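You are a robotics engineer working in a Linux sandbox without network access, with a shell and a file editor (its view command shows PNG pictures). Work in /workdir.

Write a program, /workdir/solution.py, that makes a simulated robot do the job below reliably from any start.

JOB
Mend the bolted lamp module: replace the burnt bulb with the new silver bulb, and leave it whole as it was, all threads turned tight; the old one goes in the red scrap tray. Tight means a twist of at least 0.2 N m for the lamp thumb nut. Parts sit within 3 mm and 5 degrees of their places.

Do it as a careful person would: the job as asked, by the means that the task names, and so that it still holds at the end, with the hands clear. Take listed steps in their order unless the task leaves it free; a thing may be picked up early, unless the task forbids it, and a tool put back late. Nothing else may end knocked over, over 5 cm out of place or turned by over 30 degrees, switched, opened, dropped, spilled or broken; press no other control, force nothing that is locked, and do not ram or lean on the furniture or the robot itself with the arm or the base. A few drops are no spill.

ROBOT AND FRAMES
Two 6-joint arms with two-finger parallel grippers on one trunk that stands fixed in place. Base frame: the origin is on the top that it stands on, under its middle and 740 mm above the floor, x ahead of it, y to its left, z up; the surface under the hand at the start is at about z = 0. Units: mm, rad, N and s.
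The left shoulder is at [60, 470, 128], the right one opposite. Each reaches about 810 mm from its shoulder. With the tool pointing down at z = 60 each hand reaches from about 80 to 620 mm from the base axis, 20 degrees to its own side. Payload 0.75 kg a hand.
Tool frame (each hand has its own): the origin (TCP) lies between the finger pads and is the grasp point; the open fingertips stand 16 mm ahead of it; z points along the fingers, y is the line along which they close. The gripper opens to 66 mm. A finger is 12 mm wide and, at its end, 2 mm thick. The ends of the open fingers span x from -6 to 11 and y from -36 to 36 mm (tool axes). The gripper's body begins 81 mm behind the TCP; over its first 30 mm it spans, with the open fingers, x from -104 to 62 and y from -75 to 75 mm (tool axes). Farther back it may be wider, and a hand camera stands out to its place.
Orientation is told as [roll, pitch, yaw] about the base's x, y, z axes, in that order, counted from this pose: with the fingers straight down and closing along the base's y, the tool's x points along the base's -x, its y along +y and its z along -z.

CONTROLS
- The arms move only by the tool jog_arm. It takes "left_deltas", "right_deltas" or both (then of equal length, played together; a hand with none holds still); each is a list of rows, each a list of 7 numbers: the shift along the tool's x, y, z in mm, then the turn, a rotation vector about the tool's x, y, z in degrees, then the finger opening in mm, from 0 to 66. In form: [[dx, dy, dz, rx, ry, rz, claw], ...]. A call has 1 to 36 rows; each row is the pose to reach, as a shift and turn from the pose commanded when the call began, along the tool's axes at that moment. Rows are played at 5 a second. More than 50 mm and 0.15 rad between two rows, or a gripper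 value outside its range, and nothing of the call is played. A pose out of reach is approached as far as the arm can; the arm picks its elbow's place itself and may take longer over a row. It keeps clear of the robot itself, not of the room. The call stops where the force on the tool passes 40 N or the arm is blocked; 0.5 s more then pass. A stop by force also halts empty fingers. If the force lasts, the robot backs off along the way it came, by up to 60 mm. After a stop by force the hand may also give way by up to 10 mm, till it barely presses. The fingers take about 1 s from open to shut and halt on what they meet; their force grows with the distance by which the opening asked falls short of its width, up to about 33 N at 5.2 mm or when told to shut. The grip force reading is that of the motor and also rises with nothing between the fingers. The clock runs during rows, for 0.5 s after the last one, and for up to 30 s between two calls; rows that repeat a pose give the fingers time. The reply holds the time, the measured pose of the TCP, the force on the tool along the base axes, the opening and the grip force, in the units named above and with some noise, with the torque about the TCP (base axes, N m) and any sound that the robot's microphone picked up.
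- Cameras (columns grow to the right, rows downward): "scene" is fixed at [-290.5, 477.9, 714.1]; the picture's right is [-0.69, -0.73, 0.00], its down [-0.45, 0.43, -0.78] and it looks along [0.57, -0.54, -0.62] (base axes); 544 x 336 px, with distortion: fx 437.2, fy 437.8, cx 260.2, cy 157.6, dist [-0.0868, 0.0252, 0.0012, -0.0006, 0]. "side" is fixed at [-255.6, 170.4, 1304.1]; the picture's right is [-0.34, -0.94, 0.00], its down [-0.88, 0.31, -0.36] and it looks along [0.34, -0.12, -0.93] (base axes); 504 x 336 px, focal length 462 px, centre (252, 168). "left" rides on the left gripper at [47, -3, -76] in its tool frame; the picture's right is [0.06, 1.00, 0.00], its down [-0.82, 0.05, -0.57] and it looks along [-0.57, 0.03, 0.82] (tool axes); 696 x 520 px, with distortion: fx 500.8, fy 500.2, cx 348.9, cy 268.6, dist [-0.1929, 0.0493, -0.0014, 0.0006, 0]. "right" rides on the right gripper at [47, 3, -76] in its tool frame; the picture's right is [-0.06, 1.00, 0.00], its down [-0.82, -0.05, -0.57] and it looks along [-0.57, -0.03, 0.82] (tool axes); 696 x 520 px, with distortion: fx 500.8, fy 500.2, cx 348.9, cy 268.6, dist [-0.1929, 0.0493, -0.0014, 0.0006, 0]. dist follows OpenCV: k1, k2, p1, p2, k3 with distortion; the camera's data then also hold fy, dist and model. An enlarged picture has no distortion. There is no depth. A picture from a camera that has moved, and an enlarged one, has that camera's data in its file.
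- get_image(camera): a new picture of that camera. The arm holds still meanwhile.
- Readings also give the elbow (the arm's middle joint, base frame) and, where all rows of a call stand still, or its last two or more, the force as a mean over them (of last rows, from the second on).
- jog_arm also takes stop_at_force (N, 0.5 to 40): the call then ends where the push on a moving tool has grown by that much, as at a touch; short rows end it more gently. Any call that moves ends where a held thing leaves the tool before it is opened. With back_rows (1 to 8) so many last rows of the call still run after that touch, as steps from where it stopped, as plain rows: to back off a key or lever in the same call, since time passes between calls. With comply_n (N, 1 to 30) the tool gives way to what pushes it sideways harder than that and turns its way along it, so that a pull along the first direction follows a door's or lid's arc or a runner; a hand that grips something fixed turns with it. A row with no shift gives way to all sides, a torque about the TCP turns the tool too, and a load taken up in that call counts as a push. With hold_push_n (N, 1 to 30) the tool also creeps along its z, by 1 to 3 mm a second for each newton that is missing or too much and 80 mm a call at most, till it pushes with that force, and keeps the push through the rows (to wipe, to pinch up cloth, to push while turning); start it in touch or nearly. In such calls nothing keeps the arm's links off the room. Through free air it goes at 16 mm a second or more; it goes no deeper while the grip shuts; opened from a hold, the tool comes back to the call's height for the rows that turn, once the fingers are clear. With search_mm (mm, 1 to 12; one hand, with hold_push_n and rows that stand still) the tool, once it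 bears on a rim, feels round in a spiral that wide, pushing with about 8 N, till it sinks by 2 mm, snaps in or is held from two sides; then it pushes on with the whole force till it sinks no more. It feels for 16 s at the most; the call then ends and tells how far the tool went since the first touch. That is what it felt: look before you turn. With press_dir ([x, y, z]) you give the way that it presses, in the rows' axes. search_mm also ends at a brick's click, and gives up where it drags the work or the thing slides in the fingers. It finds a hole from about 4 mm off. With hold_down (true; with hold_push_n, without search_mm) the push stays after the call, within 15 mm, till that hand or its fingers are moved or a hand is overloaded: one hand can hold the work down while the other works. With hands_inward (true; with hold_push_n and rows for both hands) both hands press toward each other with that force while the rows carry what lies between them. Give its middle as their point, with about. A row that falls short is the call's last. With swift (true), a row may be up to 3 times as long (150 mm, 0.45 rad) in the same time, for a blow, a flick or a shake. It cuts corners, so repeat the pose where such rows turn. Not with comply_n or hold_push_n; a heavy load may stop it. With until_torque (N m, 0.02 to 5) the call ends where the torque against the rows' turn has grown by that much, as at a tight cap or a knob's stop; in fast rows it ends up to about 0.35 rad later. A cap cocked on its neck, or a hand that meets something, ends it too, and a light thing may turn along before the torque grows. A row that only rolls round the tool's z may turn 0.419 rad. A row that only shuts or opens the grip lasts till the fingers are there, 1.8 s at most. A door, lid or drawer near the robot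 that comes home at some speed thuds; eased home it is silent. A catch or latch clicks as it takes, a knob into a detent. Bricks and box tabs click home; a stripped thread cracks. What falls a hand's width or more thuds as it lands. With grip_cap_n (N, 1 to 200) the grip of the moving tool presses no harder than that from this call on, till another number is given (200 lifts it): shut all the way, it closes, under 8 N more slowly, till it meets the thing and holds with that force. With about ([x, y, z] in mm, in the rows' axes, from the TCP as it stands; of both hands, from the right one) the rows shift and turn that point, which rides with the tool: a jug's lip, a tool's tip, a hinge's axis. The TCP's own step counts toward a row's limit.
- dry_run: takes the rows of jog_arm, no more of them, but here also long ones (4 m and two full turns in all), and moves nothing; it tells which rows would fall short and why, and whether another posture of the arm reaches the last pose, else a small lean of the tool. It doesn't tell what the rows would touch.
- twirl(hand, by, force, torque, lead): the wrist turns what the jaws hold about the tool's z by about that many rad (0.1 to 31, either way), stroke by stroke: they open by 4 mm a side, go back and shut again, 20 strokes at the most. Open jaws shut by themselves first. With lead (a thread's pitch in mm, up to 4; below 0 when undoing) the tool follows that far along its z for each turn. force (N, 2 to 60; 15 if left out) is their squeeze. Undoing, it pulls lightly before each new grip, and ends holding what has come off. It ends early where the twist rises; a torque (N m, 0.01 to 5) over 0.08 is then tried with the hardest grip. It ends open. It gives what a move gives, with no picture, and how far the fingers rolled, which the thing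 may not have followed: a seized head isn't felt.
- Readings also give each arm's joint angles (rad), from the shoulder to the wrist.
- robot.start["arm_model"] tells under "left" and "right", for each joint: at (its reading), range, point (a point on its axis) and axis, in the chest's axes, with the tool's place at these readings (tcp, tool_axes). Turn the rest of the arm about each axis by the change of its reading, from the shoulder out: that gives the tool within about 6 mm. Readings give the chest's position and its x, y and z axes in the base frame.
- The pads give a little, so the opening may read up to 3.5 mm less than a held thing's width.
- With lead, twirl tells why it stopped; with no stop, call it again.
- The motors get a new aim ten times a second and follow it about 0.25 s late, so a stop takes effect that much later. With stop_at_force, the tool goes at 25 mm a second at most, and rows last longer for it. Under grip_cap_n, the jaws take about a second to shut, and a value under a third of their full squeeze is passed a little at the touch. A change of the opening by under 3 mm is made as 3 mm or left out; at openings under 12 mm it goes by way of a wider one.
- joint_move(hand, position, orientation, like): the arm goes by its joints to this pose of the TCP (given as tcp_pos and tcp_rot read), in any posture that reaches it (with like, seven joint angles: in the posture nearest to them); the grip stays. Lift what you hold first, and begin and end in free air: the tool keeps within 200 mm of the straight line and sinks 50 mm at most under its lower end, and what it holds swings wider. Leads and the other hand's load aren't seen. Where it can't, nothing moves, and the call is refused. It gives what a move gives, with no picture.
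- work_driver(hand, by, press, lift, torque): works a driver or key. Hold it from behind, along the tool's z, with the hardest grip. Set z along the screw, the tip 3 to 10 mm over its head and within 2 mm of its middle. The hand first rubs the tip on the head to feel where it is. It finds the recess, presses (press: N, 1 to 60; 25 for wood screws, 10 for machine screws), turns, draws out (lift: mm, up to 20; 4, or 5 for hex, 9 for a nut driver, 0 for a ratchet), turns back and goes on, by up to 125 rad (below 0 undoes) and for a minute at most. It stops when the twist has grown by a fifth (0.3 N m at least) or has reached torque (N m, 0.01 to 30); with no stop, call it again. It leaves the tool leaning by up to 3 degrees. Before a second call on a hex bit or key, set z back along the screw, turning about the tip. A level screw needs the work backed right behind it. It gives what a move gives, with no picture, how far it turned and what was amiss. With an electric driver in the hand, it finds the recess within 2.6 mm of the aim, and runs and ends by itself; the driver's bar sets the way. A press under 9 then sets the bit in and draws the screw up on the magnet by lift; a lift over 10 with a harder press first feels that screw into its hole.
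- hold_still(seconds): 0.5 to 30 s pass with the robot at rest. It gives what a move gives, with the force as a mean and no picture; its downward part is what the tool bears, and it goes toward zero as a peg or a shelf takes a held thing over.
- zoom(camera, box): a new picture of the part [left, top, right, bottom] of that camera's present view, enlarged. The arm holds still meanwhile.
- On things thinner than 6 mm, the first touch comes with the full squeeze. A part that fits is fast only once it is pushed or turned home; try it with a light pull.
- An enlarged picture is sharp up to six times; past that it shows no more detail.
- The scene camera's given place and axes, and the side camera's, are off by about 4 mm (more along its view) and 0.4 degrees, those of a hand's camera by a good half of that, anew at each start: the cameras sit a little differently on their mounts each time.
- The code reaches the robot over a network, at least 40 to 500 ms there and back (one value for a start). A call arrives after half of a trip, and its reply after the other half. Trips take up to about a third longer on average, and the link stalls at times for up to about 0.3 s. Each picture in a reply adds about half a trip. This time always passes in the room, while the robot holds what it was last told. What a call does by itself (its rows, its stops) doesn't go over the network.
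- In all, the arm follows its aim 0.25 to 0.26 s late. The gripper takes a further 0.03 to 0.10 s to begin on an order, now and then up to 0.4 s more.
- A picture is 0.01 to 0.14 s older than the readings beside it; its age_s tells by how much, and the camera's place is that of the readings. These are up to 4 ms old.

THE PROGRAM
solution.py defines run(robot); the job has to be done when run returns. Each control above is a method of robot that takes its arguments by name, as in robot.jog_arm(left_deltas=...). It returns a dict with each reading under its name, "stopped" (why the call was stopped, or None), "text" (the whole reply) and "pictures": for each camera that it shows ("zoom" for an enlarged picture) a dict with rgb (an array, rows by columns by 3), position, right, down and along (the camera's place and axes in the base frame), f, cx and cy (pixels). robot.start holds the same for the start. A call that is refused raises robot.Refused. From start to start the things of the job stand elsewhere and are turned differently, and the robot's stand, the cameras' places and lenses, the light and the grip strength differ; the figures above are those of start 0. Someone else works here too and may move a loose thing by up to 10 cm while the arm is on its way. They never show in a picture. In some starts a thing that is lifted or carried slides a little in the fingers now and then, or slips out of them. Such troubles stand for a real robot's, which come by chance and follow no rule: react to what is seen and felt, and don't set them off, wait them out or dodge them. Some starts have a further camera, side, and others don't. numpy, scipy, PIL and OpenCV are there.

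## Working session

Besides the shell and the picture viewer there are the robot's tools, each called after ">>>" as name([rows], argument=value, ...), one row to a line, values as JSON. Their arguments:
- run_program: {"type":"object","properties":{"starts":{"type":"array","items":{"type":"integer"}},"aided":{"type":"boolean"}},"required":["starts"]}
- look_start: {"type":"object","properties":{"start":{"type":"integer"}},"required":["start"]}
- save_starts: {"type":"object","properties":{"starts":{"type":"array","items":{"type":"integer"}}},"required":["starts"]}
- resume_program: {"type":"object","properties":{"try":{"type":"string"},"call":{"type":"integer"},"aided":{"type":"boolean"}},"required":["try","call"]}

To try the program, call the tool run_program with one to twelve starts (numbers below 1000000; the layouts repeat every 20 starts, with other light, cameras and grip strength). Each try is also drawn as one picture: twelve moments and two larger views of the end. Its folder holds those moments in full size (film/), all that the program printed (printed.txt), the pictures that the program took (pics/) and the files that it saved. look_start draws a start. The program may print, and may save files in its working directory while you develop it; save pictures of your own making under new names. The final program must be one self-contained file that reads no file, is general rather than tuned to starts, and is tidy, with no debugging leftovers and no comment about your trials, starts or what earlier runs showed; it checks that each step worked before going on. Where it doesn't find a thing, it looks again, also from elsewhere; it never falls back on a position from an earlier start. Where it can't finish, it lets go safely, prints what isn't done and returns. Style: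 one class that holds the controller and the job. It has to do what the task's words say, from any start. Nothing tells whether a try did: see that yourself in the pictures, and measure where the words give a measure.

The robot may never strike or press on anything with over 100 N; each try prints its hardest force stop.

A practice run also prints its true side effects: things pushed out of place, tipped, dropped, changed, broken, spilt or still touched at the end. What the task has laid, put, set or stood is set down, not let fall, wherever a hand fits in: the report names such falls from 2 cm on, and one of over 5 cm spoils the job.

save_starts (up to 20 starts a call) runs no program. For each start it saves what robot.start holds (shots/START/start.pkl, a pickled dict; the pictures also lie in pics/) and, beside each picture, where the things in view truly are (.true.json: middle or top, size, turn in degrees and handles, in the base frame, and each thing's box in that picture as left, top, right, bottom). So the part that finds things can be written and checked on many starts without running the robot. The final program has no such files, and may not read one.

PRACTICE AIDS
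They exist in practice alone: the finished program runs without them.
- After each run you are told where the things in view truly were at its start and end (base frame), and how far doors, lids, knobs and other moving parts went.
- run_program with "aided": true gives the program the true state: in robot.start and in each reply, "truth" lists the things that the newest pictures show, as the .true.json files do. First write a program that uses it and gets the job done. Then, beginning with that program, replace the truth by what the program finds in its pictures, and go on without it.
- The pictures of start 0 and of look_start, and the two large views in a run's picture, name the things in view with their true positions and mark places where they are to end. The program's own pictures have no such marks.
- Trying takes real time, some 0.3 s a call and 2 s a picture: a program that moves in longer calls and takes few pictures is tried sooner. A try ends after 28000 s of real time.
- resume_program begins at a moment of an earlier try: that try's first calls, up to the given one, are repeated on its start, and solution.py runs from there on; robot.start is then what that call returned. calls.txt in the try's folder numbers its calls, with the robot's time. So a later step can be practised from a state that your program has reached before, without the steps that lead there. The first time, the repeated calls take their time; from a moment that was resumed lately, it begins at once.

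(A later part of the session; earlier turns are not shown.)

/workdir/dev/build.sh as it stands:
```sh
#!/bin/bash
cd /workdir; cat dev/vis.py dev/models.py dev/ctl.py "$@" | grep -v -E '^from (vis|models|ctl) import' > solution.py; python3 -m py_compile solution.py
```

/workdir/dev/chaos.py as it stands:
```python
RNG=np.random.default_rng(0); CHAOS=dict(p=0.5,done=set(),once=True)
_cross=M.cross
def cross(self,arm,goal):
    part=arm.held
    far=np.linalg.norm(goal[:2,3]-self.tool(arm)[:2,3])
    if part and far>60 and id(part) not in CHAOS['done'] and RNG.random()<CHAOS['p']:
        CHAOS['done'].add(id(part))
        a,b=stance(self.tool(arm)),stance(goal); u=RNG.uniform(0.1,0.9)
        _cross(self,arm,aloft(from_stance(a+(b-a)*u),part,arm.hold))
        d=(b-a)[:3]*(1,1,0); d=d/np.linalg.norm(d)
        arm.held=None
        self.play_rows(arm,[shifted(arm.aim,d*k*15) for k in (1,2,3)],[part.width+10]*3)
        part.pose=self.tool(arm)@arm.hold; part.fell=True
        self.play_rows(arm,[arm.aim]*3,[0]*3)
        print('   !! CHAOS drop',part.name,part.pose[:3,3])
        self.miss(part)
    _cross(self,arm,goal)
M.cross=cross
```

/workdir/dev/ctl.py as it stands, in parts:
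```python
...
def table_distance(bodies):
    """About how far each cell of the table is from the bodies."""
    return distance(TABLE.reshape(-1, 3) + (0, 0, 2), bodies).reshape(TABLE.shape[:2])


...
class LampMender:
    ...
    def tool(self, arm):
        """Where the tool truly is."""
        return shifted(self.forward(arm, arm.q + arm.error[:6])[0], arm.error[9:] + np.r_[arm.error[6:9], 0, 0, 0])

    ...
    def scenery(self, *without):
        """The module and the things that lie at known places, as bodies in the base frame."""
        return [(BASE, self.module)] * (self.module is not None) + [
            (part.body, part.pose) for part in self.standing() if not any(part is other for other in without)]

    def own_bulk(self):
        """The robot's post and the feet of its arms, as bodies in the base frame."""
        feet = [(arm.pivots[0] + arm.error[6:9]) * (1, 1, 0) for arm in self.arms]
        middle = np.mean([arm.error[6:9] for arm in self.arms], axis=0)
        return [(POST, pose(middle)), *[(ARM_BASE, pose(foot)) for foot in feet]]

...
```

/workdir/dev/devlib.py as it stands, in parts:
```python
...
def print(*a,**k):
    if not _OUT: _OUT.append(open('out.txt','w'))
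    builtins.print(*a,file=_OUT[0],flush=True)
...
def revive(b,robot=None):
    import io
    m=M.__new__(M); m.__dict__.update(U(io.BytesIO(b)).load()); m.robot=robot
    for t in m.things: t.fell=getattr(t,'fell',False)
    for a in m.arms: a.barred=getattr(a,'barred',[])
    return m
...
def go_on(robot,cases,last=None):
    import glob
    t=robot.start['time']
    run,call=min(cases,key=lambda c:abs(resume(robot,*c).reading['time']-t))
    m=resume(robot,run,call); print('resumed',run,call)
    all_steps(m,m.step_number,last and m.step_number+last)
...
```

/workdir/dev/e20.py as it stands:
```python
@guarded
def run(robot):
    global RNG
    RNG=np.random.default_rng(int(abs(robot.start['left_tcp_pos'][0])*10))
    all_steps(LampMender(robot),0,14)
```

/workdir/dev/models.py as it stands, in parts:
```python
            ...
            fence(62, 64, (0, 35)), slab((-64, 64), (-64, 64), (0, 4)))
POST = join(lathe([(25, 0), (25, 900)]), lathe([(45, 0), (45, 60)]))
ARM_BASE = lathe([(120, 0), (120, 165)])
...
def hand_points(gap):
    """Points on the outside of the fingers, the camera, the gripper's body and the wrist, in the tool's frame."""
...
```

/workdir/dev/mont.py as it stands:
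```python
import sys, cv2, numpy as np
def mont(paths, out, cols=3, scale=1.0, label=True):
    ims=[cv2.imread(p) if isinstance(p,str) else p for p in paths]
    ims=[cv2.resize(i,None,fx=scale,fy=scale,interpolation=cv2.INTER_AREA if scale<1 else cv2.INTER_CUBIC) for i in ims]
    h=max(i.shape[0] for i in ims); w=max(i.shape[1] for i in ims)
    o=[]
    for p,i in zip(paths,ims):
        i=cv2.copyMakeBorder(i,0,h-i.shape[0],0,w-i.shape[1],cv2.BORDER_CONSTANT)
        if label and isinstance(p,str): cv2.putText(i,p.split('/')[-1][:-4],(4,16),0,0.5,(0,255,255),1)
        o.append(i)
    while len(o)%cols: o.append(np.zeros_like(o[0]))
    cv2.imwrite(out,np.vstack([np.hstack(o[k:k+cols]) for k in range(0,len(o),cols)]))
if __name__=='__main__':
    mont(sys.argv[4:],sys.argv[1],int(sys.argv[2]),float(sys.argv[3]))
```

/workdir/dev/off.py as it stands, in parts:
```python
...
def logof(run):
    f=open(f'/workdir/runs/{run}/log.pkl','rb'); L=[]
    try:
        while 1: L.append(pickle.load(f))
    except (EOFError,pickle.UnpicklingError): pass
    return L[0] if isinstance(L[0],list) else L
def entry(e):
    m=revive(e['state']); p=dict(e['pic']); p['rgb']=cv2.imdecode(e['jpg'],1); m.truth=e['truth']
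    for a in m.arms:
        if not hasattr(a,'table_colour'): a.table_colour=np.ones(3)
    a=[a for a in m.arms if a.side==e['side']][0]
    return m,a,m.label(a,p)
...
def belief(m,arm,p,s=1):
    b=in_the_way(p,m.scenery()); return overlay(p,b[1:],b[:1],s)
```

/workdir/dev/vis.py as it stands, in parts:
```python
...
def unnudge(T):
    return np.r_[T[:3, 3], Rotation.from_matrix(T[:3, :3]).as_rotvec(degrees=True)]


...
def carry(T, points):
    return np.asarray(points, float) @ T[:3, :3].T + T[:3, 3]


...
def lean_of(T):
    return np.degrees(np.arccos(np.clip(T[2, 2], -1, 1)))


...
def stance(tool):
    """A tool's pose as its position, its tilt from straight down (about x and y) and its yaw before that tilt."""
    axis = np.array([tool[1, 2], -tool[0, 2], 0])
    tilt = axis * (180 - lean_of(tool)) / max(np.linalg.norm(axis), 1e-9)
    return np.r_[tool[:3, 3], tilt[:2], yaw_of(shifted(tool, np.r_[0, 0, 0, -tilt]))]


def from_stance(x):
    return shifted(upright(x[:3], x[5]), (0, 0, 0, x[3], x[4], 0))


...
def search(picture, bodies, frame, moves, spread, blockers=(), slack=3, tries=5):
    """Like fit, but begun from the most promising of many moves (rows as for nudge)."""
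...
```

```bash
cd /workdir && sed -i 's/lathe(\[(45, 0), (45, 60)\])/lathe([(50, 0), (50, 60)])/' dev/models.py && cat > dev/e24.py <<'EOF'
@guarded
def run(robot):
    go_on(robot,[('036_start605',693)],1)
EOF
dev/build.sh dev/devlib.py dev/e24.py && grep -n "^POST" solution.py
```

```text
471:POST = join(lathe([(25, 0), (25, 900)]), lathe([(50, 0), (50, 60)]))
```

>>> resume_program(try="036_start605", call=693, aided=true)

```text
start 605: the program ran to its end; ended at 1904 s after 41 calls; force stops 1, the hardest at 52 N; side effects: none; picture: runs/038_start605/film.png
truly, at the start (base frame, mm): new silver bulb middle [196.0, 240.0, 28.0], turned 157.0 degrees; bulb clamp middle [150.0, 100.0, 39.0], turned -90.0 degrees; heat shield middle [150.0, 100.0, 72.0], turned -90.0 degrees; spacer sleeve middle [150.0, 58.0, 49.0], turned -90.0 degrees; lamp thumb nut middle [150.0, 142.0, 79.0], turned -90.0 degrees; lamp thumb nut middle [150.0, 58.0, 79.0], turned -90.0 degrees; burnt bulb middle [150.0, 100.0, 52.0], turned -90.0 degrees; red scrap tray top [170.0, -190.0, 4.0], turned -90.0 degrees; lamp module leaflet middle [389.0, 139.0, 133.0], turned -104.0 degrees; red scrap tray middle [170.0, -190.0, 18.0], turned -90.0 degrees
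truly, at the end (base frame, mm): new silver bulb middle [150.0, 100.0, 52.0], turned 180.0 degrees; bulb clamp middle [149.0, 101.0, 39.0], turned -90.0 degrees; heat shield middle [150.0, 99.0, 73.0], turned -90.0 degrees; spacer sleeve middle [150.0, 58.0, 49.0], turned -87.0 degrees; lamp thumb nut middle [114.0, 312.0, 11.0], turned -126.0 degrees; lamp thumb nut middle [150.0, 58.0, 85.0], turned -61.0 degrees; burnt bulb middle [170.0, -191.0, 32.0], turned 120.0 degrees; red scrap tray top [170.0, -190.0, 4.0], turned -90.0 degrees; red scrap tray middle [170.0, -190.0, 18.0], turned -90.0 degrees; lamp module leaflet middle [389.0, 139.0, 133.0], turned -104.0 degrees
```

```bash
cd /workdir && grep -E '==|!!|reach|set_down|free_place|DONE' runs/038_start605/out.txt | cut -c1-170; cat dev/rs.sh; cat dev/e16.py
```

```text
== checkpoint install thumb nut call 693 t 1800.4
 reach right thumb nut [ 93.64 -46.86  14.75   6.44  44.36  -7.82] pitch 135
  free_place 1.7s [ 216.   -336.     12.7    22.58   89.1   -35.18]
 set_down [ 216.  -336.    12.7] lean 90 [ 221.34 -339.99   18.99  -26.94  -36.05  -36.32]
   !! SETBACK the thumb nut is not where it should be
== checkpoint RECOVER thumb nut call 709 t 1844.9
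== checkpoint install thumb nut call 713 t 1855.3
 reach right thumb nut [ 233.86 -349.74   18.46   26.68   35.49  -36.94] pitch 45
== checkpoint insert call 720 t 1870.7
DONE 1903.3 734
#!/bin/bash
# short story of the recoveries of a run
grep -E "CHAOS|left the tool|RECOVER|SETBACK|  *reach |set_down|stopped: |checkpoint (put|scrap|install|screw|make)|DONE|Error" /workdir/runs/$1/out.txt | grep -v "torque grew" | sed 's/  */ /g; s/\[ /[/g; s/== checkpoint //; s/!! //; s/is not where it should be/MISSING/; s/\.[0-9]*//g' | awk '/CHAOS|left the tool|SETBACK/{f=1} /^(put_aside|scrap|install|screw|make)/{if(f&&!s){f=0}; s=0; if(f)print; next} /SETBACK/{s=1} f' | cut -c1-${W:-130}
@guarded
def run(robot):
    all_steps(LampMender(robot))
```

```bash
cd /workdir && grep -n -B8 -A10 'call 134 stopped' runs/036_start605/out.txt | cut -c1-330; cat > dev/t29.py <<'EOF'
from off import *
np.set_printoptions(precision=1,suppress=True)
m=revive(open('/workdir/runs/036_start605/ck_134.pkl','rb').read()); a=m.arms[0]
print(m.reading['text'][:900]); T=m.tool(a); print(stance(T), a.q)
H=hand_points(40); P=carry(T,H); k=np.argsort(P[:,2])[:4]; print(np.c_[H[k],P[k]])
T=from_stance(np.array([265.81,354.91,18.11,-53.02,12.8,-103.9])); P=carry(T,H); k=np.argsort(P[:,2])[:6]; print(np.c_[H[k],P[k]])
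L=logof('036_start605'); ims=[]
for e in L:
    if 130<e['call']<139:
        m,a,p=entry(e); ims.append(belief(m,a,p))
cv2.imwrite('/workdir/view/m.png',np.hstack(ims[:2]))
EOF
cd dev && python3 t29.py
```

```text
82-   !! call 130 left hand out of reach, approached as far as the arm can: row 13 (row 13: the arm would meet the robot's body; short by 15.0 mm and 0.0 rad)
83-  touch [ 0.6   2.53  4.15  0.66 -0.76 -0.27] [0.4, 2.5, -4.2]
84-   !! SETBACK the arm cannot get there
85-== checkpoint put_aside thumb nut call 131 t 314.6
86-  plan 0.2s left
87- reach left thumb nut [ 265.81  354.91   18.11  -53.02   12.8  -103.9 ] pitch 125
88-  [23] module 0.57/581 [-2.04 -1.14  0.64  0.22  0.39 -0.51]
89-  [23] locate thumb nut True 0.72/163 [-2.12 -0.88 -2.85 -0.07 -0.12 -0.41] mine [262.2 347.7  12.6] yaw -173 lean 179.4 true [244.0, 338.0, 11.0] 158.0 180
90:   !! call 134 stopped: stopped in row 8 (left hand): the force on the tool passed its limit at 52 N (the readings are from after the stop); the commanded pose is now the measured one
91-   !! SETBACK the arm was stopped on its way
92-== checkpoint put_aside thumb nut call 134 t 321.7
93-  plan 0.4s left
94- reach left thumb nut [ 266.7   356.35   17.59  -48.34   25.17 -117.87] pitch 125
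95-  [24] module 0.55/1167 [-1.78 -1.17 -0.3   0.26  0.26 -0.32]
96-  [24] locate thumb nut True 0.70/165 [-1.25 -1.19 -0.61 -0.11  0.03 -0.27] mine [260.9 346.5  12. ] yaw -173 lean 179.5 true [244.0, 338.0, 11.0] 158.0 180
97-  [25] module 0.56/918 [-0.13  0.01 -0.24  0.08  0.15 -0.14]
98-  [25] locate thumb nut True 0.57/155 [ 0.13 -0.14  0.04  0.14  0.09  0.03] mine [261.  346.4  12.1] yaw -173 lean 179.5 true [244.0, 338.0, 11.0] 158.0 180
99-  touch [-0.3  -0.06  2.   -0.02 -0.47  0.15] [4.9, 0.6, -2.4]
100-  [26] hold 0.68/135 wide 0.68/135 [ 0.09  0.08  0.15  0.02  0.44 -0.03] mine [261.7 346.2 108. ] yaw -173 lean 179.2 true [245.0, 338.0, 107.0] 158.0 179
time: 321.7
left_tcp_pos: [245.4, 345.2, 19.2]
left_tcp_rot: [0.023, -0.97, -1.838]
left_contact_force: [1.5, 1.5, 0.9]
left_ft_torque: [0.2, -0.1, 0.05]
left_finger_gap: 40.6
left_grasp_force: 3.1
left_joint angles: [-0.155, 0.194, 0.0, 2.569, 0.986, 1.15, -2.775]
left_elbow: [175.0, 487.9, 411.0]
right_tcp_pos: [235.0, -392.4, 252.4]
right_tcp_rot: [-0.016, 0.018, 0.035]
right_contact_force: [0.4, 0.1, 0.1]
right_ft_torque: [-0.03, -0.02, 0.03]
right_finger_gap: 66.0
right_grasp_force: 0.1
right_joint angles: [0.426, -0.536, 0.0, 1.986, -0.007, 1.714, 0.387]
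right_elbow: [-33.0, -511.9, 415.9]
left joints allow a turn about the tool's z of: [0.175, -4.189]
chest position: [-0.1, -0.0, 128.0]
chest axes: [[1.0, -0.0001, 0.0001], [0.0001, 1.0, 0.0001], [-0.0001, -0.0001, 1.0]]
stops so far: 1, the hardest at 52 N
stopped in row 8 (left hand): the force on the tool passed its limit at 52 
[ 266.1  357.5   18.5  -53.3   12.4 -103.8] [  -8.9   11.1  147.2   56.5   65.9 -159. ]
[[  8.5 -21.5  16.  243.4 354.6   2.1]
 [  8.5  21.5  16.  285.3 344.5   2.5]
 [ 10.  -24.3  10.  242.1 360.8   4.3]
 [ 10.   24.3  10.  289.3 349.5   4.8]]
[[  8.5 -21.5  16.  243.1 352.1   1.8]
 [  8.5  21.5  16.  284.8 341.9   2. ]
 [ 10.  -24.3  10.  241.8 358.4   4.1]
 [ 10.   24.3  10.  288.9 346.8   4.3]
 [ 11.5 -27.    4.  240.4 364.6   6.3]
 [ 11.5  27.    4.  292.9 351.8   6.5]]
```

View /workdir/view/m.png

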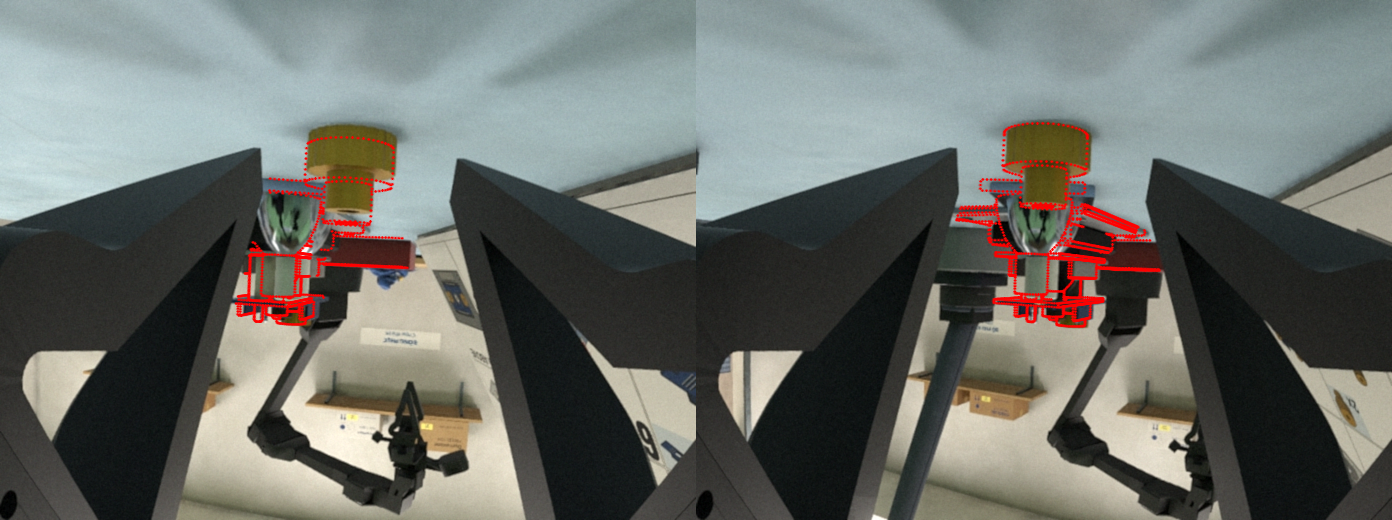

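```bash
cd /workdir && dev/build.sh dev/devlib.py dev/chaos.py dev/e20.py
```

```text
(no output)
```

>>> run_program(starts=[625,633,606,614,619,607], aided=true)

```text
start 625: the program ran to its end; ended at 989 s after 375 calls; force stops 0; side effects: lr clamp is still touched; picture: runs/039_start625/film.png
truly, at the start (base frame, mm): new silver bulb middle [196.0, 240.0, 28.0], turned 157.0 degrees; bulb clamp middle [150.0, 100.0, 39.0], turned -90.0 degrees; heat shield middle [150.0, 100.0, 72.0], turned -90.0 degrees; spacer sleeve middle [150.0, 58.0, 49.0], turned -90.0 degrees; lamp thumb nut middle [150.0, 142.0, 79.0], turned -90.0 degrees; lamp thumb nut middle [150.0, 58.0, 79.0], turned -90.0 degrees; burnt bulb middle [150.0, 100.0, 52.0], turned -90.0 degrees; red scrap tray top [170.0, -190.0, 4.0], turned -90.0 degrees; lamp module leaflet middle [389.0, 139.0, 133.0], turned -104.0 degrees; red scrap tray middle [170.0, -190.0, 18.0], turned -90.0 degrees
truly, at the end (base frame, mm): new silver bulb middle [198.0, 247.0, 28.0], turned 158.0 degrees; bulb clamp middle [186.0, 190.0, 109.0], turned -38.0 degrees; heat shield middle [236.0, 340.0, 8.0], turned 2.0 degrees; spacer sleeve middle [272.0, 190.0, 16.0], turned 95.0 degrees; spacer sleeve middle [126.0, 312.0, 16.0], turned -174.0 degrees; lamp thumb nut middle [105.0, 252.0, 11.0], turned -31.0 degrees; lamp thumb nut middle [244.0, 110.0, 11.0], turned 153.0 degrees; burnt bulb middle [150.0, 100.0, 52.0], turned -90.0 degrees; red scrap tray top [170.0, -190.0, 4.0], turned -90.0 degrees; lamp module leaflet middle [389.0, 139.0, 133.0], turned -104.0 degrees; red scrap tray middle [170.0, -190.0, 18.0], turned -90.0 degrees
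EXC RuntimeError there is no free place for the bulb clamp

start 633: the program ran to its end; ended at 1829 s after 705 calls; force stops 0; side effects: none; picture: runs/039_start633/film.png
truly, at the start (base frame, mm): new silver bulb middle [191.0, 192.0, 28.0], turned -39.0 degrees; bulb clamp middle [100.0, 50.0, 39.0], turned -90.0 degrees; heat shield middle [100.0, 50.0, 72.0], turned -90.0 degrees; spacer sleeve middle [100.0, 92.0, 49.0], turned -90.0 degrees; lamp thumb nut middle [100.0, 92.0, 79.0], turned -90.0 degrees; lamp thumb nut middle [100.0, 8.0, 79.0], turned -90.0 degrees; burnt bulb middle [100.0, 50.0, 52.0], turned -90.0 degrees; red scrap tray top [120.0, -240.0, 4.0], turned -90.0 degrees; lamp module leaflet middle [381.0, -83.0, 133.0], turned -80.0 degrees; red scrap tray middle [120.0, -240.0, 18.0], turned -90.0 degrees
truly, at the end (base frame, mm): new silver bulb middle [100.0, 50.0, 52.0], turned -90.0 degrees; bulb clamp middle [101.0, 49.0, 39.0], turned -90.0 degrees; heat shield middle [100.0, 49.0, 73.0], turned -90.0 degrees; spacer sleeve middle [100.0, 92.0, 49.0], turned 19.0 degrees; lamp thumb nut middle [91.0, 222.0, 11.0], turned -21.0 degrees; lamp thumb nut middle [100.0, 8.0, 85.0], turned -130.0 degrees; burnt bulb middle [120.0, -242.0, 32.0], turned -90.0 degrees; red scrap tray top [120.0, -240.0, 4.0], turned -90.0 degrees; red scrap tray middle [120.0, -240.0, 18.0], turned -90.0 degrees; lamp module leaflet middle [382.0, -83.0, 133.0], turned -81.0 degrees

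start 606: the program ran to its end; ended at 1242 s after 479 calls; force stops 2, the hardest at 40 N; side effects: none; picture: runs/039_start606/film.png
truly, at the start (base frame, mm): new silver bulb middle [310.0, 301.0, 28.0], turned -90.0 degrees; bulb clamp middle [250.0, 50.0, 39.0], turned -90.0 degrees; heat shield middle [250.0, 50.0, 72.0], turned -90.0 degrees; spacer sleeve middle [250.0, 92.0, 49.0], turned -90.0 degrees; lamp thumb nut middle [250.0, 92.0, 79.0], turned -90.0 degrees; lamp thumb nut middle [250.0, 8.0, 79.0], turned -90.0 degrees; burnt bulb middle [250.0, 50.0, 52.0], turned -90.0 degrees; red scrap tray top [270.0, -240.0, 4.0], turned -90.0 degrees; lamp module leaflet middle [522.0, -22.0, 133.0], turned -87.0 degrees; red scrap tray middle [270.0, -240.0, 18.0], turned -90.0 degrees
truly, at the end (base frame, mm): new silver bulb middle [250.0, 50.0, 52.0], turned -90.0 degrees; bulb clamp middle [250.0, 50.0, 39.0], turned -90.0 degrees; heat shield middle [250.0, 50.0, 73.0], turned -90.0 degrees; spacer sleeve middle [250.0, 92.0, 49.0], turned -91.0 degrees; spacer sleeve middle [250.0, 7.0, 49.0], turned -22.0 degrees; lamp thumb nut middle [250.0, 92.0, 85.0], turned -2.0 degrees; lamp thumb nut middle [138.0, -24.0, 11.0], turned 42.0 degrees; burnt bulb middle [270.0, -241.0, 32.0], turned -91.0 degrees; red scrap tray top [270.0, -240.0, 4.0], turned -90.0 degrees; red scrap tray middle [270.0, -240.0, 18.0], turned -90.0 degrees

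start 614: the program ran to its end; ended at 1337 s after 532 calls; force stops 3, the hardest at 55 N; side effects: none; picture: runs/039_start614/film.png
truly, at the start (base frame, mm): new silver bulb middle [252.0, 313.0, 28.0], turned -152.0 degrees; bulb clamp middle [150.0, 100.0, 39.0], turned -90.0 degrees; heat shield middle [150.0, 100.0, 72.0], turned -90.0 degrees; spacer sleeve middle [150.0, 142.0, 49.0], turned -90.0 degrees; lamp thumb nut middle [150.0, 142.0, 79.0], turned -90.0 degrees; lamp thumb nut middle [150.0, 58.0, 79.0], turned -90.0 degrees; burnt bulb middle [150.0, 100.0, 52.0], turned -90.0 degrees; red scrap tray top [170.0, -190.0, 4.0], turned -90.0 degrees; lamp module leaflet middle [423.0, 227.0, 133.0], turned -90.0 degrees; red scrap tray middle [170.0, -190.0, 18.0], turned -90.0 degrees
truly, at the end (base frame, mm): new silver bulb middle [150.0, 100.0, 52.0], turned 180.0 degrees; bulb clamp middle [150.0, 100.0, 39.0], turned -91.0 degrees; heat shield middle [150.0, 99.0, 73.0], turned -90.0 degrees; spacer sleeve middle [150.0, 142.0, 49.0], turned -90.0 degrees; lamp thumb nut middle [149.0, 250.0, 11.0], turned -19.0 degrees; lamp thumb nut middle [150.0, 58.0, 85.0], turned -80.0 degrees; burnt bulb middle [172.0, -191.0, 32.0], turned -120.0 degrees; red scrap tray top [170.0, -190.0, 4.0], turned -90.0 degrees; lamp module leaflet middle [423.0, 227.0, 133.0], turned -90.0 degrees; red scrap tray middle [170.0, -190.0, 18.0], turned -90.0 degrees

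start 619: the program ran to its end; ended at 1741 s after 680 calls; force stops 0; side effects: none; picture: runs/039_start619/film.png
truly, at the start (base frame, mm): new silver bulb middle [245.0, 222.0, 28.0], turned -134.0 degrees; bulb clamp middle [300.0, 50.0, 39.0], turned -90.0 degrees; heat shield middle [300.0, 50.0, 72.0], turned -90.0 degrees; spacer sleeve middle [300.0, 92.0, 49.0], turned -90.0 degrees; spacer sleeve middle [300.0, 8.0, 49.0], turned -90.0 degrees; lamp thumb nut middle [300.0, 92.0, 79.0], turned -90.0 degrees; lamp thumb nut middle [300.0, 8.0, 79.0], turned -90.0 degrees; burnt bulb middle [300.0, 50.0, 52.0], turned -90.0 degrees; red scrap tray top [320.0, -240.0, 4.0], turned -90.0 degrees; lamp module leaflet middle [536.0, -52.0, 133.0], turned -80.0 degrees; red scrap tray middle [320.0, -240.0, 18.0], turned -90.0 degrees
truly, at the end (base frame, mm): new silver bulb middle [300.0, 50.0, 52.0], turned -90.0 degrees; bulb clamp middle [300.0, 50.0, 39.0], turned -90.0 degrees; heat shield middle [300.0, 49.0, 73.0], turned -90.0 degrees; spacer sleeve middle [299.0, 8.0, 49.0], turned -93.0 degrees; lamp thumb nut middle [187.0, 86.0, 11.0], turned 38.0 degrees; lamp thumb nut middle [300.0, 8.0, 85.0], turned -20.0 degrees; burnt bulb middle [320.0, -240.0, 32.0], turned -75.0 degrees; red scrap tray top [320.0, -240.0, 4.0], turned -90.0 degrees; red scrap tray middle [320.0, -240.0, 18.0], turned -90.0 degrees

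start 607: the program ran to its end; ended at 1532 s after 608 calls; force stops 0; side effects: none; picture: runs/039_start607/film.png
truly, at the start (base frame, mm): new silver bulb middle [369.0, 60.0, 28.0], turned -122.0 degrees; bulb clamp middle [250.0, 0.0, 39.0], turned -90.0 degrees; heat shield middle [250.0, 0.0, 72.0], turned -90.0 degrees; lamp thumb nut middle [250.0, 42.0, 79.0], turned -90.0 degrees; lamp thumb nut middle [250.0, -42.0, 79.0], turned -90.0 degrees; burnt bulb middle [250.0, 0.0, 52.0], turned -90.0 degrees; red scrap tray top [270.0, -290.0, 4.0], turned -90.0 degrees; red scrap tray middle [270.0, -290.0, 18.0], turned -90.0 degrees; lamp module leaflet middle [529.0, -66.0, 133.0], turned -87.0 degrees
truly, at the end (base frame, mm): new silver bulb middle [250.0, 0.0, 52.0], turned -90.0 degrees; bulb clamp middle [249.0, 1.0, 39.0], turned -90.0 degrees; heat shield middle [250.0, 0.0, 73.0], turned -90.0 degrees; spacer sleeve middle [250.0, -42.0, 49.0], turned -68.0 degrees; lamp thumb nut middle [233.0, 142.0, 11.0], turned -40.0 degrees; lamp thumb nut middle [250.0, -42.0, 85.0], turned 123.0 degrees; burnt bulb middle [269.0, -290.0, 32.0], turned -90.0 degrees; red scrap tray top [270.0, -290.0, 4.0], turned -90.0 degrees; red scrap tray middle [270.0, -290.0, 18.0], turned -90.0 degrees
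```

```bash
cd /workdir && grep -E '==|!!|reach|set_down|free_place|DONE' runs/039_start625/out.txt | cut -c1-150 | uniq | awk 'NR<=62' | tail -n 32; cat > dev/t30.py <<'EOF'
from off import *
import sys,glob,re
np.set_printoptions(precision=0,suppress=True)
run=sys.argv[1]
f=max(glob.glob(f'/workdir/runs/{run}/ck_*.pkl'),key=lambda s:int(re.search(r'ck_(\d+)',s).group(1)))
m=revive(open(f,'rb').read()); a=[a for a in m.arms if a.held][0]; part=a.held
print(f,a.side,part.name,unnudge(a.hold),lean_of(a.hold),a.error)
ims=[]
for yaw in (0,90):
    room=m.room(part,yaw)
    im=np.zeros(room.shape+(3,),np.uint8); im[m.seen]=(60,60,60); im[m.bare]=(140,140,140)
    im[table_distance(m.scenery())<0]=(255,0,0); im[table_distance(m.own_bulk())<0]=(0,160,160); im[table_distance(m.obstacles)<0]//=2
    im[room>12]=(0,200,0)
    ims.append(cv2.resize(im[::-1,::-1],None,fx=3,fy=3,interpolation=cv2.INTER_NEAREST))
cv2.imwrite('/workdir/view/m.png',np.vstack(ims))
EOF
cd dev && python3 t30.py 039_start625
```

```text
   !! call 221 left hand out of reach, approached as far as the arm can: row 2 (row 2: the arm would meet the robot's body; short by 5.0 mm and 0.017 
   !! call 222 left hand out of reach, approached as far as the arm can: row 2 (row 2: the arm would meet the robot's body; short by 4.0 mm and 0.017 
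  free_place 0.8s [264.   348.    12.69 -89.41  10.33   0.  ]
 set_down [264.   348.    12.69] lean 90 [266.21 365.97  26.75  -0.21   0.02 -96.57]
   !! SETBACK the thumb nut is not where it should be
== checkpoint RECOVER thumb nut call 232 t 548.9
== checkpoint put_aside thumb nut call 238 t 568.0
 reach left thumb nut [263.41 370.92  18.72 -53.49   6.48 -96.91] pitch 35
  free_place 1.2s [252. 120.   0.   0.   0. 180.]
 set_down [252. 120.   0.] lean 0 [252.66 125.05  23.47 -35.14   4.13  83.29]
== checkpoint put_aside heat shield call 256 t 613.7
 reach left heat shield [159.75 110.7   83.     0.    -0.   -91.6 ] pitch 0
  free_place 0.4s [252. 348.   0.   0.   0.  90.]
 set_down [252. 348.   0.] lean 0 [251.75 347.84  18.36   0.62   0.23   0.07]
== checkpoint put_aside spacer sleeve call 274 t 654.5
 reach left spacer sleeve [160.92 152.68  65.     0.    -0.    -0.  ] pitch 0
  free_place 0.3s [264. 192.   0.   0.   0. -75.]
   !! call 283 heard: thud
   !! CHAOS drop spacer sleeve [278.58 198.6  100.8 ]
   !! SETBACK the spacer sleeve is not where it should be
== checkpoint RECOVER spacer sleeve call 285 t 677.9
== checkpoint put_aside spacer sleeve call 293 t 702.8
 reach left spacer sleeve [308.39 270.18  13.7  -41.39  -4.18  95.76] pitch 130
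  free_place 0.4s [264. 192.   0.   0.   0. 150.]
 set_down [264. 192.   0.] lean 0 [ 265.32  198.31   28.46  -43.49    9.03 -101.66]
== checkpoint put_aside spacer sleeve call 313 t 751.1
 reach left spacer sleeve [158.58  68.71  65.     0.    -0.    -0.  ] pitch 0
  free_place 0.2s [144.   0.   0.   0.   0. -15.]
   !! call 324 heard: thud
   !! CHAOS drop spacer sleeve [140.52 -10.01 103.88]
   !! SETBACK the spacer sleeve is not where it should be
== checkpoint RECOVER spacer sleeve call 326 t 779.0
/workdir/runs/039_start625/ck_375.pkl left bulb clamp [  0.   0.  10.  12. -12. -90.] 15.550869490899446 [ 1. -1.  0.  1. -1.  1. 16. 13. -0.  1. -0. -0.  0.  0.  0.]
```

View /workdir/view/m.png

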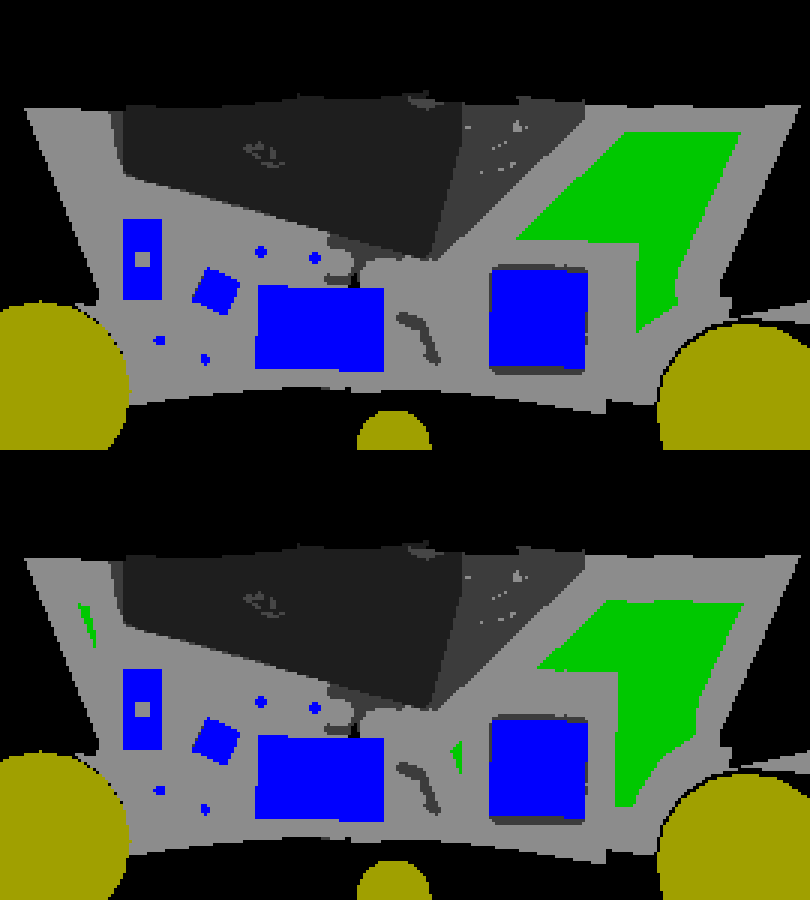

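```bash
cd /workdir && grep -n -A60 'checkpoint put_aside bulb clamp' runs/039_start625/out.txt | cut -c1-190 | awk '!s[substr($0,index($0,"-")+1)]++' | head -60; for s in 606 614; do grep -B4 -A2 'passed its limit' runs/039_start$s/out.txt | cut -c1-170; done; grep -c "robot's body" runs/039_*/out.txt
```

```text
304:== checkpoint put_aside bulb clamp call 348 t 835.6
305-  plan 0.0s left
306- reach left bulb clamp [159.75 110.7   50.     0.    -0.   -91.6 ] pitch 0
307-  [79] module 0.66/1005 [ 0.61 -0.23  0.25 -0.15  0.54 -0.02]
308-  [79] locate bulb clamp True 0.73/311 [-0.08 -0.51 -1.17 -0.3  -0.12  0.03] mine [159.6 110.2  37.3] yaw -2 lean 0.3 true [150.0, 100.0, 39.0] -90.0 0
309-  [80] module 0.60/697 [-0.7  -0.2  -0.04  0.01  0.17 -0.04]
310-  [80] locate bulb clamp True 0.56/307 [ 0.01  0.57  0.81  0.   -0.15  0.19] mine [159.6 110.8  38.1] yaw -1 lean 0.4 true [150.0, 100.0, 39.0] -90.0 0
311-  touch [-0.46 -1.39  0.43 -0.05  0.05 -0.19] [0.8, -1.5, -0.5]
312-  [81] hold 0.54/367 wide 0.53/376 [-0.06  0.03 -0.38 -0.07 -0.05 -0.02] mine [160.3 112.1 107.5] yaw -1 lean 0.2 true [151.0, 102.0, 108.0] -90.0 0
313-  [81] module 0.53/251 [ 0.31 -0.06 -0.03 -0.1   0.02  0.02]
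314-  free_place 0.3s [360. 420.   0.   0.   0.  90.]
315-   !! CHAOS drop bulb clamp [248.69 242.82  97.92]
316-   !! SETBACK the bulb clamp is not where it should be
317-== checkpoint RECOVER bulb clamp call 359 t 862.2
318-  [82] module 0.59/229 [ 0.3  -0.05 -0.12  0.07  0.05  0.02]
319-  [82] sightings 40.9s [[224.0, 174.0, 10.0], [181.0, 225.0, 10.0]] [200. 198.  18.] lean 171; [183. 189.  53.] lean 80; TRUE  [186.0, 188.0, 12.0] -38.0 173
320-  [83] module 0.57/653 [ 0.9  -0.17 -0.47 -0.05  0.24  0.02]
321-  [83] sightings 41.8s [[227.0, 175.0, 8.0], [222.0, 182.0, 29.0]] [200. 198.  17.] lean 173; [187. 180.  26.] lean 79; TRUE  [186.0, 188.0, 12.0] -38.0 173
322-  [84] module 0.65/664 [ 0.71  0.21 -0.05 -0.01  0.11  0.07]
323-  [84] sightings 78.1s [[226.0, 176.0, 8.0], [174.0, 219.0, 10.0]] [200. 199.  18.] lean 170; [180. 179.  37.] lean 100; TRUE  [186.0, 188.0, 12.0] -38.0 173
324-  [84] confirm 8.2 0.82/209 [200. 198.  18.] lean 171
325-  [84] confirm 4.0 0.54/286 [199. 198.  16.] lean 4
326-  [84] confirm 7.4 0.78/247 [199. 198.  17.] lean 179
327-  [84] confirm 8.2 0.64/347 [200. 199.  19.] lean 170
328-  [84] confirm 10.1 0.82/284 [200. 198.  17.] lean 173
329-  [84] confirm 9.9 0.82/285 [200. 198.  17.] lean 174
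330-  [84] confirm 10.0 0.64/347 [200. 199.  19.] lean 170
331:== checkpoint put_aside bulb clamp call 365 t 937.1
332-  plan 0.7s left
333- reach left bulb clamp [202.64 197.06  30.19   3.54  15.11 -40.36] pitch 165
334-  [85] module 0.59/542 [ 0.73  0.03 -0.39  0.07  0.38 -0.09]
335-  [85] locate bulb clamp True 0.75/217 [-0.54  0.4  -1.88  1.16  0.25 -0.17] mine [198.5 197.7  10.3] yaw 50 lean 173.7 true [186.0, 188.0, 12.0] -38.0 173
336-  [86] module 0.63/182 [-0.62 -0.22 -0.28  0.03  0.16 -0.03]
337-  [86] locate bulb clamp True 0.57/202 [ 0.12  0.31  1.08 -0.44  0.6  -0.21] mine [198.6 197.9  11.4] yaw 50 lean 173.0 true [186.0, 188.0, 12.0] -38.0 173
338-  touch [ 1.37 -0.76  1.9  -0.48 -0.11 -0.04] [-0.7, -1.5, -2.7]
339-  [87] hold 0.65/191 wide 0.66/191 [-0.11  0.09  0.66  0.15 -0.54 -0.08] mine [197.5 199.2 108. ] yaw 51 lean 173.3 true [186.0, 190.0, 109.0] -38.0 173
340-  [87] module 0.67/376 [ 0.82 -0.   -0.09 -0.01  0.24  0.04]
341-   !! SETBACK there is no free place for the bulb clamp
342:== checkpoint put_aside bulb clamp call 375 t 988.6
344:== checkpoint put_aside bulb clamp call 375 t 988.6
346:== checkpoint put_aside bulb clamp call 375 t 988.6
348:== checkpoint put_aside bulb clamp call 375 t 988.6
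350:== checkpoint put_aside bulb clamp call 375 t 988.6
352:== checkpoint put_aside bulb clamp call 375 t 988.6
354:== checkpoint put_aside bulb clamp call 375 t 988.6
356:== checkpoint put_aside bulb clamp call 375 t 988.6
358:== checkpoint put_aside bulb clamp call 375 t 988.6
360:== checkpoint put_aside bulb clamp call 375 t 988.6
362:== checkpoint put_aside bulb clamp call 375 t 988.6
364:== checkpoint put_aside bulb clamp call 375 t 988.6
366:== checkpoint put_aside bulb clamp call 375 t 988.6
368:== checkpoint put_aside bulb clamp call 375 t 988.6
370:== checkpoint put_aside bulb clamp call 375 t 988.6
372:== checkpoint put_aside bulb clamp call 375 t 988.6
374:== checkpoint put_aside bulb clamp call 375 t 988.6
376:== checkpoint put_aside bulb clamp call 375 t 988.6
378:== checkpoint put_aside bulb clamp call 375 t 988.6
380:== checkpoint put_aside bulb clamp call 375 t 988.6
382:== checkpoint put_aside bulb clamp call 375 t 988.6
384:== checkpoint put_aside bulb clamp call 375 t 988.6
== checkpoint put_aside heat shield call 204 t 481.0
  plan 0.0s None
 reach SHOVE heat shield [209.07 108.46  29.04]
  [35] module 0.56/1221 [-1.04 -0.11 -0.2  -0.05 -0.01 -0.11]
   !! call 207 stopped: stopped in row 31 (left hand): the force on the tool passed its limit at 40 N (the readings are from after the stop); the commanded pose is now th
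  touch [-14.8  -27.56   0.06  -0.96  -0.26  -0.46] [-0.5, 1.9, 0.5]
  touch [ 0.45  1.07  0.79  0.26  0.42 -0.15] [-0.6, 0.7, -4.0]
--
== checkpoint put_aside heat shield call 213 t 561.4
  plan 0.0s None
 reach SHOVE heat shield [204.61 107.18  26.97]
  [38] module 0.49/877 [-0.73 -0.15  1.26  0.69 -0.26 -0.21]
   !! call 216 stopped: stopped in row 32 (left hand): the force on the tool passed its limit at 40 N (the readings are from after the stop); the commanded pose is now th
  touch [ -8.18 -27.84   1.19  -2.74  -0.41  -1.05] [3.6, -7.8, 3.7]
  touch [ 1.56 -1.5   2.16  0.47 -0.03 -0.18] [-0.4, 0.6, -3.3]
  plan 1.0s right
 reach right spacer sleeve [161.87  66.98  48.32  38.69  -0.49 -90.73] pitch 130
  [56] module 0.65/839 [-1.86  1.24  0.38 -0.05 -0.08  0.28]
  [56] locate spacer sleeve True 0.72/142 [ 0.37 -0.81 -1.85  1.9  -0.02  0.28] mine [162.3  79.2  40.6] yaw 8 lean 89.4 true [166.0, 65.0, 40.0] 179.0 90
   !! call 272 stopped: stopped in row 8 (right hand): the force on the tool passed its limit at 49 N (the readings are from after the stop); the commanded pose is now th
   !! SETBACK the arm was stopped on its way
== checkpoint put_aside spacer sleeve call 272 t 565.1
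  plan 1.2s right
 reach right spacer sleeve [163.69  65.44  45.89  46.1   11.42 -96.63] pitch 135
  [57] module 0.58/879 [-0.81 -0.4   0.69  0.46  0.42  0.2 ]
  [57] locate spacer sleeve True 0.81/143 [ 0.27 -0.07  0.3   0.72 -0.   -0.07] mine [162.6  79.1  41.1] yaw 3 lean 88.7 true [166.0, 65.0, 40.0] 179.0 90
   !! call 275 stopped: stopped in row 8 (right hand): the force on the tool passed its limit at 49 N (the readings are from after the stop); the commanded pose is now th
   !! SETBACK the arm was stopped on its way
== checkpoint put_aside spacer sleeve call 275 t 571.4
  plan 1.7s right
 reach right spacer sleeve [163.82  64.85  45.72  51.83  10.56  82.59] pitch 140
  [58] module 0.65/796 [-2.39  0.43  0.31  0.17  0.04  0.33]
  [58] locate spacer sleeve True 0.86/96 [-0.29  0.38 -0.84 -1.29  0.01  0.25] mine [162.3  79.5  39.9] yaw 78 lean 90.0 true [166.0, 65.0, 40.0] 179.0 90
   !! call 279 stopped: stopped in row 8 (right hand): the force on the tool passed its limit at 55 N (the readings are from after the stop); the commanded pose is now th
   !! SETBACK the arm was stopped on its way
== checkpoint put_aside spacer sleeve call 279 t 585.5
runs/039_start606/out.txt:0
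runs/039_start607/out.txt:0
runs/039_start614/out.txt:0
runs/039_start619/out.txt:0
runs/039_start625/out.txt:7
runs/039_start633/out.txt:0
```

```bash
cd /workdir && grep -B5 -A1 "robot's body" runs/039_start625/out.txt | cut -c1-175 | head -60; grep -A14 'SHOVE' runs/039_start606/out.txt | cut -c1-150 | grep -v module | head -50; grep -B3 -A3 'CHAOS drop heat' runs/039_start606/out.txt | cut -c1-150
```

```text
== checkpoint put_aside thumb nut call 205 t 478.6
  plan 1.8s left
 reach left thumb nut [  71.42   41.94   24.51  -14.36    8.52 -120.69] pitch 70
  [32] module 0.74/177 [-0.36  0.41  0.62  0.11  0.48 -0.17]
  [32] locate thumb nut True 0.68/155 [ 0.16 -0.64  0.   -3.14  1.86  1.04] mine [66.6 33.3 12. ] yaw 61 lean 90.3 true [59.0, 20.0, 12.0] -29.0 90
   !! call 209 left hand out of reach, approached as far as the arm can: row 10 (row 10: the arm would meet the robot's body; short by 11.0 mm and 0.0 rad)
  touch [-0.   -1.2   8.97 -1.04  0.04  0.21] [1.4, -2.0, -2.1]
--
== checkpoint put_aside thumb nut call 210 t 500.7
  plan 2.3s left
 reach left thumb nut [  73.29   38.88   24.13   -1.74   18.08 -118.38] pitch 80
  [33] module 0.80/132 [-0.22 -0.37  0.29 -0.05  0.22 -0.09]
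  [33] locate thumb nut True 0.67/156 [ 0.01  0.08  0.22 -0.   -0.    0.04] mine [66.6 33.4 12.2] yaw 61 lean 90.3 true [59.0, 20.0, 12.0] -29.0 90
   !! call 213 left hand out of reach, approached as far as the arm can: row 9 (row 9: the arm would meet the robot's body; short by 13.0 mm and 0.0 rad)
  touch [ 0.87 -2.46  8.76 -1.19 -0.34  0.32] [1.4, -4.7, -1.9]
--
== checkpoint put_aside thumb nut call 214 t 511.7
  plan 2.7s left
 reach left thumb nut [  74.81   35.7    23.12   14.55   26.24 -119.7 ] pitch 90
  [34] module 0.69/150 [-0.49 -0.19  0.26  0.11  0.14  0.01]
  [34] locate thumb nut True 0.65/159 [ 0.53 -0.1   0.54  0.09 -0.06 -0.1 ] mine [67.1 33.3 12.8] yaw 61 lean 90.2 true [59.0, 20.0, 12.0] -29.0 90
   !! call 217 left hand out of reach, approached as far as the arm can: row 9 (row 9: the arm would meet the robot's body; short by 9.0 mm and 0.0 rad)
  [35] module 0.46/45 no
  [35] locate thumb nut True 0.62/156 [ 0.64  0.04 -1.45  0.12 -0.07  0.01] mine [67.8 33.3 11.3] yaw 60 lean 90.1 true [59.0, 20.0, 12.0] -29.0 90
   !! call 219 left hand out of reach, approached as far as the arm can: row 2 (row 2: the arm would meet the robot's body; short by 3.0 mm and 0.017 rad)
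   !! call 220 left hand out of reach, approached as far as the arm can: row 2 (row 2: the arm would meet the robot's body; short by 4.0 mm and 0.017 rad)
   !! call 221 left hand out of reach, approached as far as the arm can: row 2 (row 2: the arm would meet the robot's body; short by 5.0 mm and 0.017 rad)
   !! call 222 left hand out of reach, approached as far as the arm can: row 2 (row 2: the arm would meet the robot's body; short by 4.0 mm and 0.017 rad)
  touch [ 2.04 -0.76 12.1  -1.3  -0.14  0.16] [-0.6, 2.7, -3.0]
 reach SHOVE heat shield [209.07 108.46  29.04]
   !! call 207 stopped: stopped in row 31 (left hand): the force on the tool passed its limit at 40 N (the readings are from after the stop); the comm
  touch [-14.8  -27.56   0.06  -0.96  -0.26  -0.46] [-0.5, 1.9, 0.5]
  touch [ 0.45  1.07  0.79  0.26  0.42 -0.15] [-0.6, 0.7, -4.0]
   !! SETBACK the heat shield cannot be gripped where it lies
== checkpoint RECOVER heat shield call 209 t 529.0
  [36] sightings 24.6s [[208.0, 79.0, 25.0], [201.0, 75.0, 69.0]] TRUE  [206.0, 81.0, 32.0] -90.0 57
  [37] sightings 38.9s [[208.0, 87.0, 30.0], [201.0, 95.0, 69.0]] [204. 107.  27.] lean 58; [202. 107.  29.] lean 121; TRUE  [206.0, 81.0, 32.0] -90.0
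  [37] confirm 14.2 0.75/310 [205. 107.  27.] lean 58
  [37] confirm 7.4 0.73/165 [202. 107.  29.] lean 122
== checkpoint put_aside heat shield call 213 t 561.4
  plan 0.0s None
 reach SHOVE heat shield [204.61 107.18  26.97]
   !! call 216 stopped: stopped in row 32 (left hand): the force on the tool passed its limit at 40 N (the readings are from after the stop); the comm
  touch [ -8.18 -27.84   1.19  -2.74  -0.41  -1.05] [3.6, -7.8, 3.7]
  touch [ 1.56 -1.5   2.16  0.47 -0.03 -0.18] [-0.4, 0.6, -3.3]
   !! SETBACK the heat shield cannot be gripped where it lies
== checkpoint RECOVER heat shield call 218 t 608.5
  [39] sightings 30.1s [[175.0, 66.0, 10.0], [171.0, 125.0, 9.0]] [184.  91.   4.] lean 12; [184.  90.  -2.] lean 8; TRUE  [189.0, 65.0, 13.0] -90.0 1
  [40] sightings 31.2s [[173.0, 116.0, 9.0], [176.0, 56.0, 8.0]] [184.  90.   4.] lean 12; [184.  90.   8.] lean 168; TRUE  [189.0, 65.0, 13.0] -90.0 
  [40] confirm 21.6 0.83/408 [184.  91.   5.] lean 12
  [40] confirm 12.7 0.76/166 [184.  90.   7.] lean 168
  [40] confirm 21.6 0.83/408 [184.  91.   5.] lean 12
  [40] confirm 21.6 0.82/474 [184.  90.   4.] lean 12
  [32] hold 0.70/415 wide 0.70/415 [-0.11  0.02 -0.35  0.11 -0.15  0.1 ] mine [244.2  77.4 105.7] yaw -179 lean 0.0 true [251.0, 50.0, 106.0] -90.0 0
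  [32] module 0.89/78 [-0.    0.05 -0.04  0.05  0.01 -0.02]
  free_place 0.3s [144. 252.   0.   0.   0. 180.]
   !! CHAOS drop heat shield [200.51 154.18  96.8 ]
   !! SETBACK the heat shield is not where it should be
== checkpoint RECOVER heat shield call 200 t 456.9
  [33] module 0.61/859 [-0.02  0.03 -0.07 -0.05 -0.04  0.01]
```

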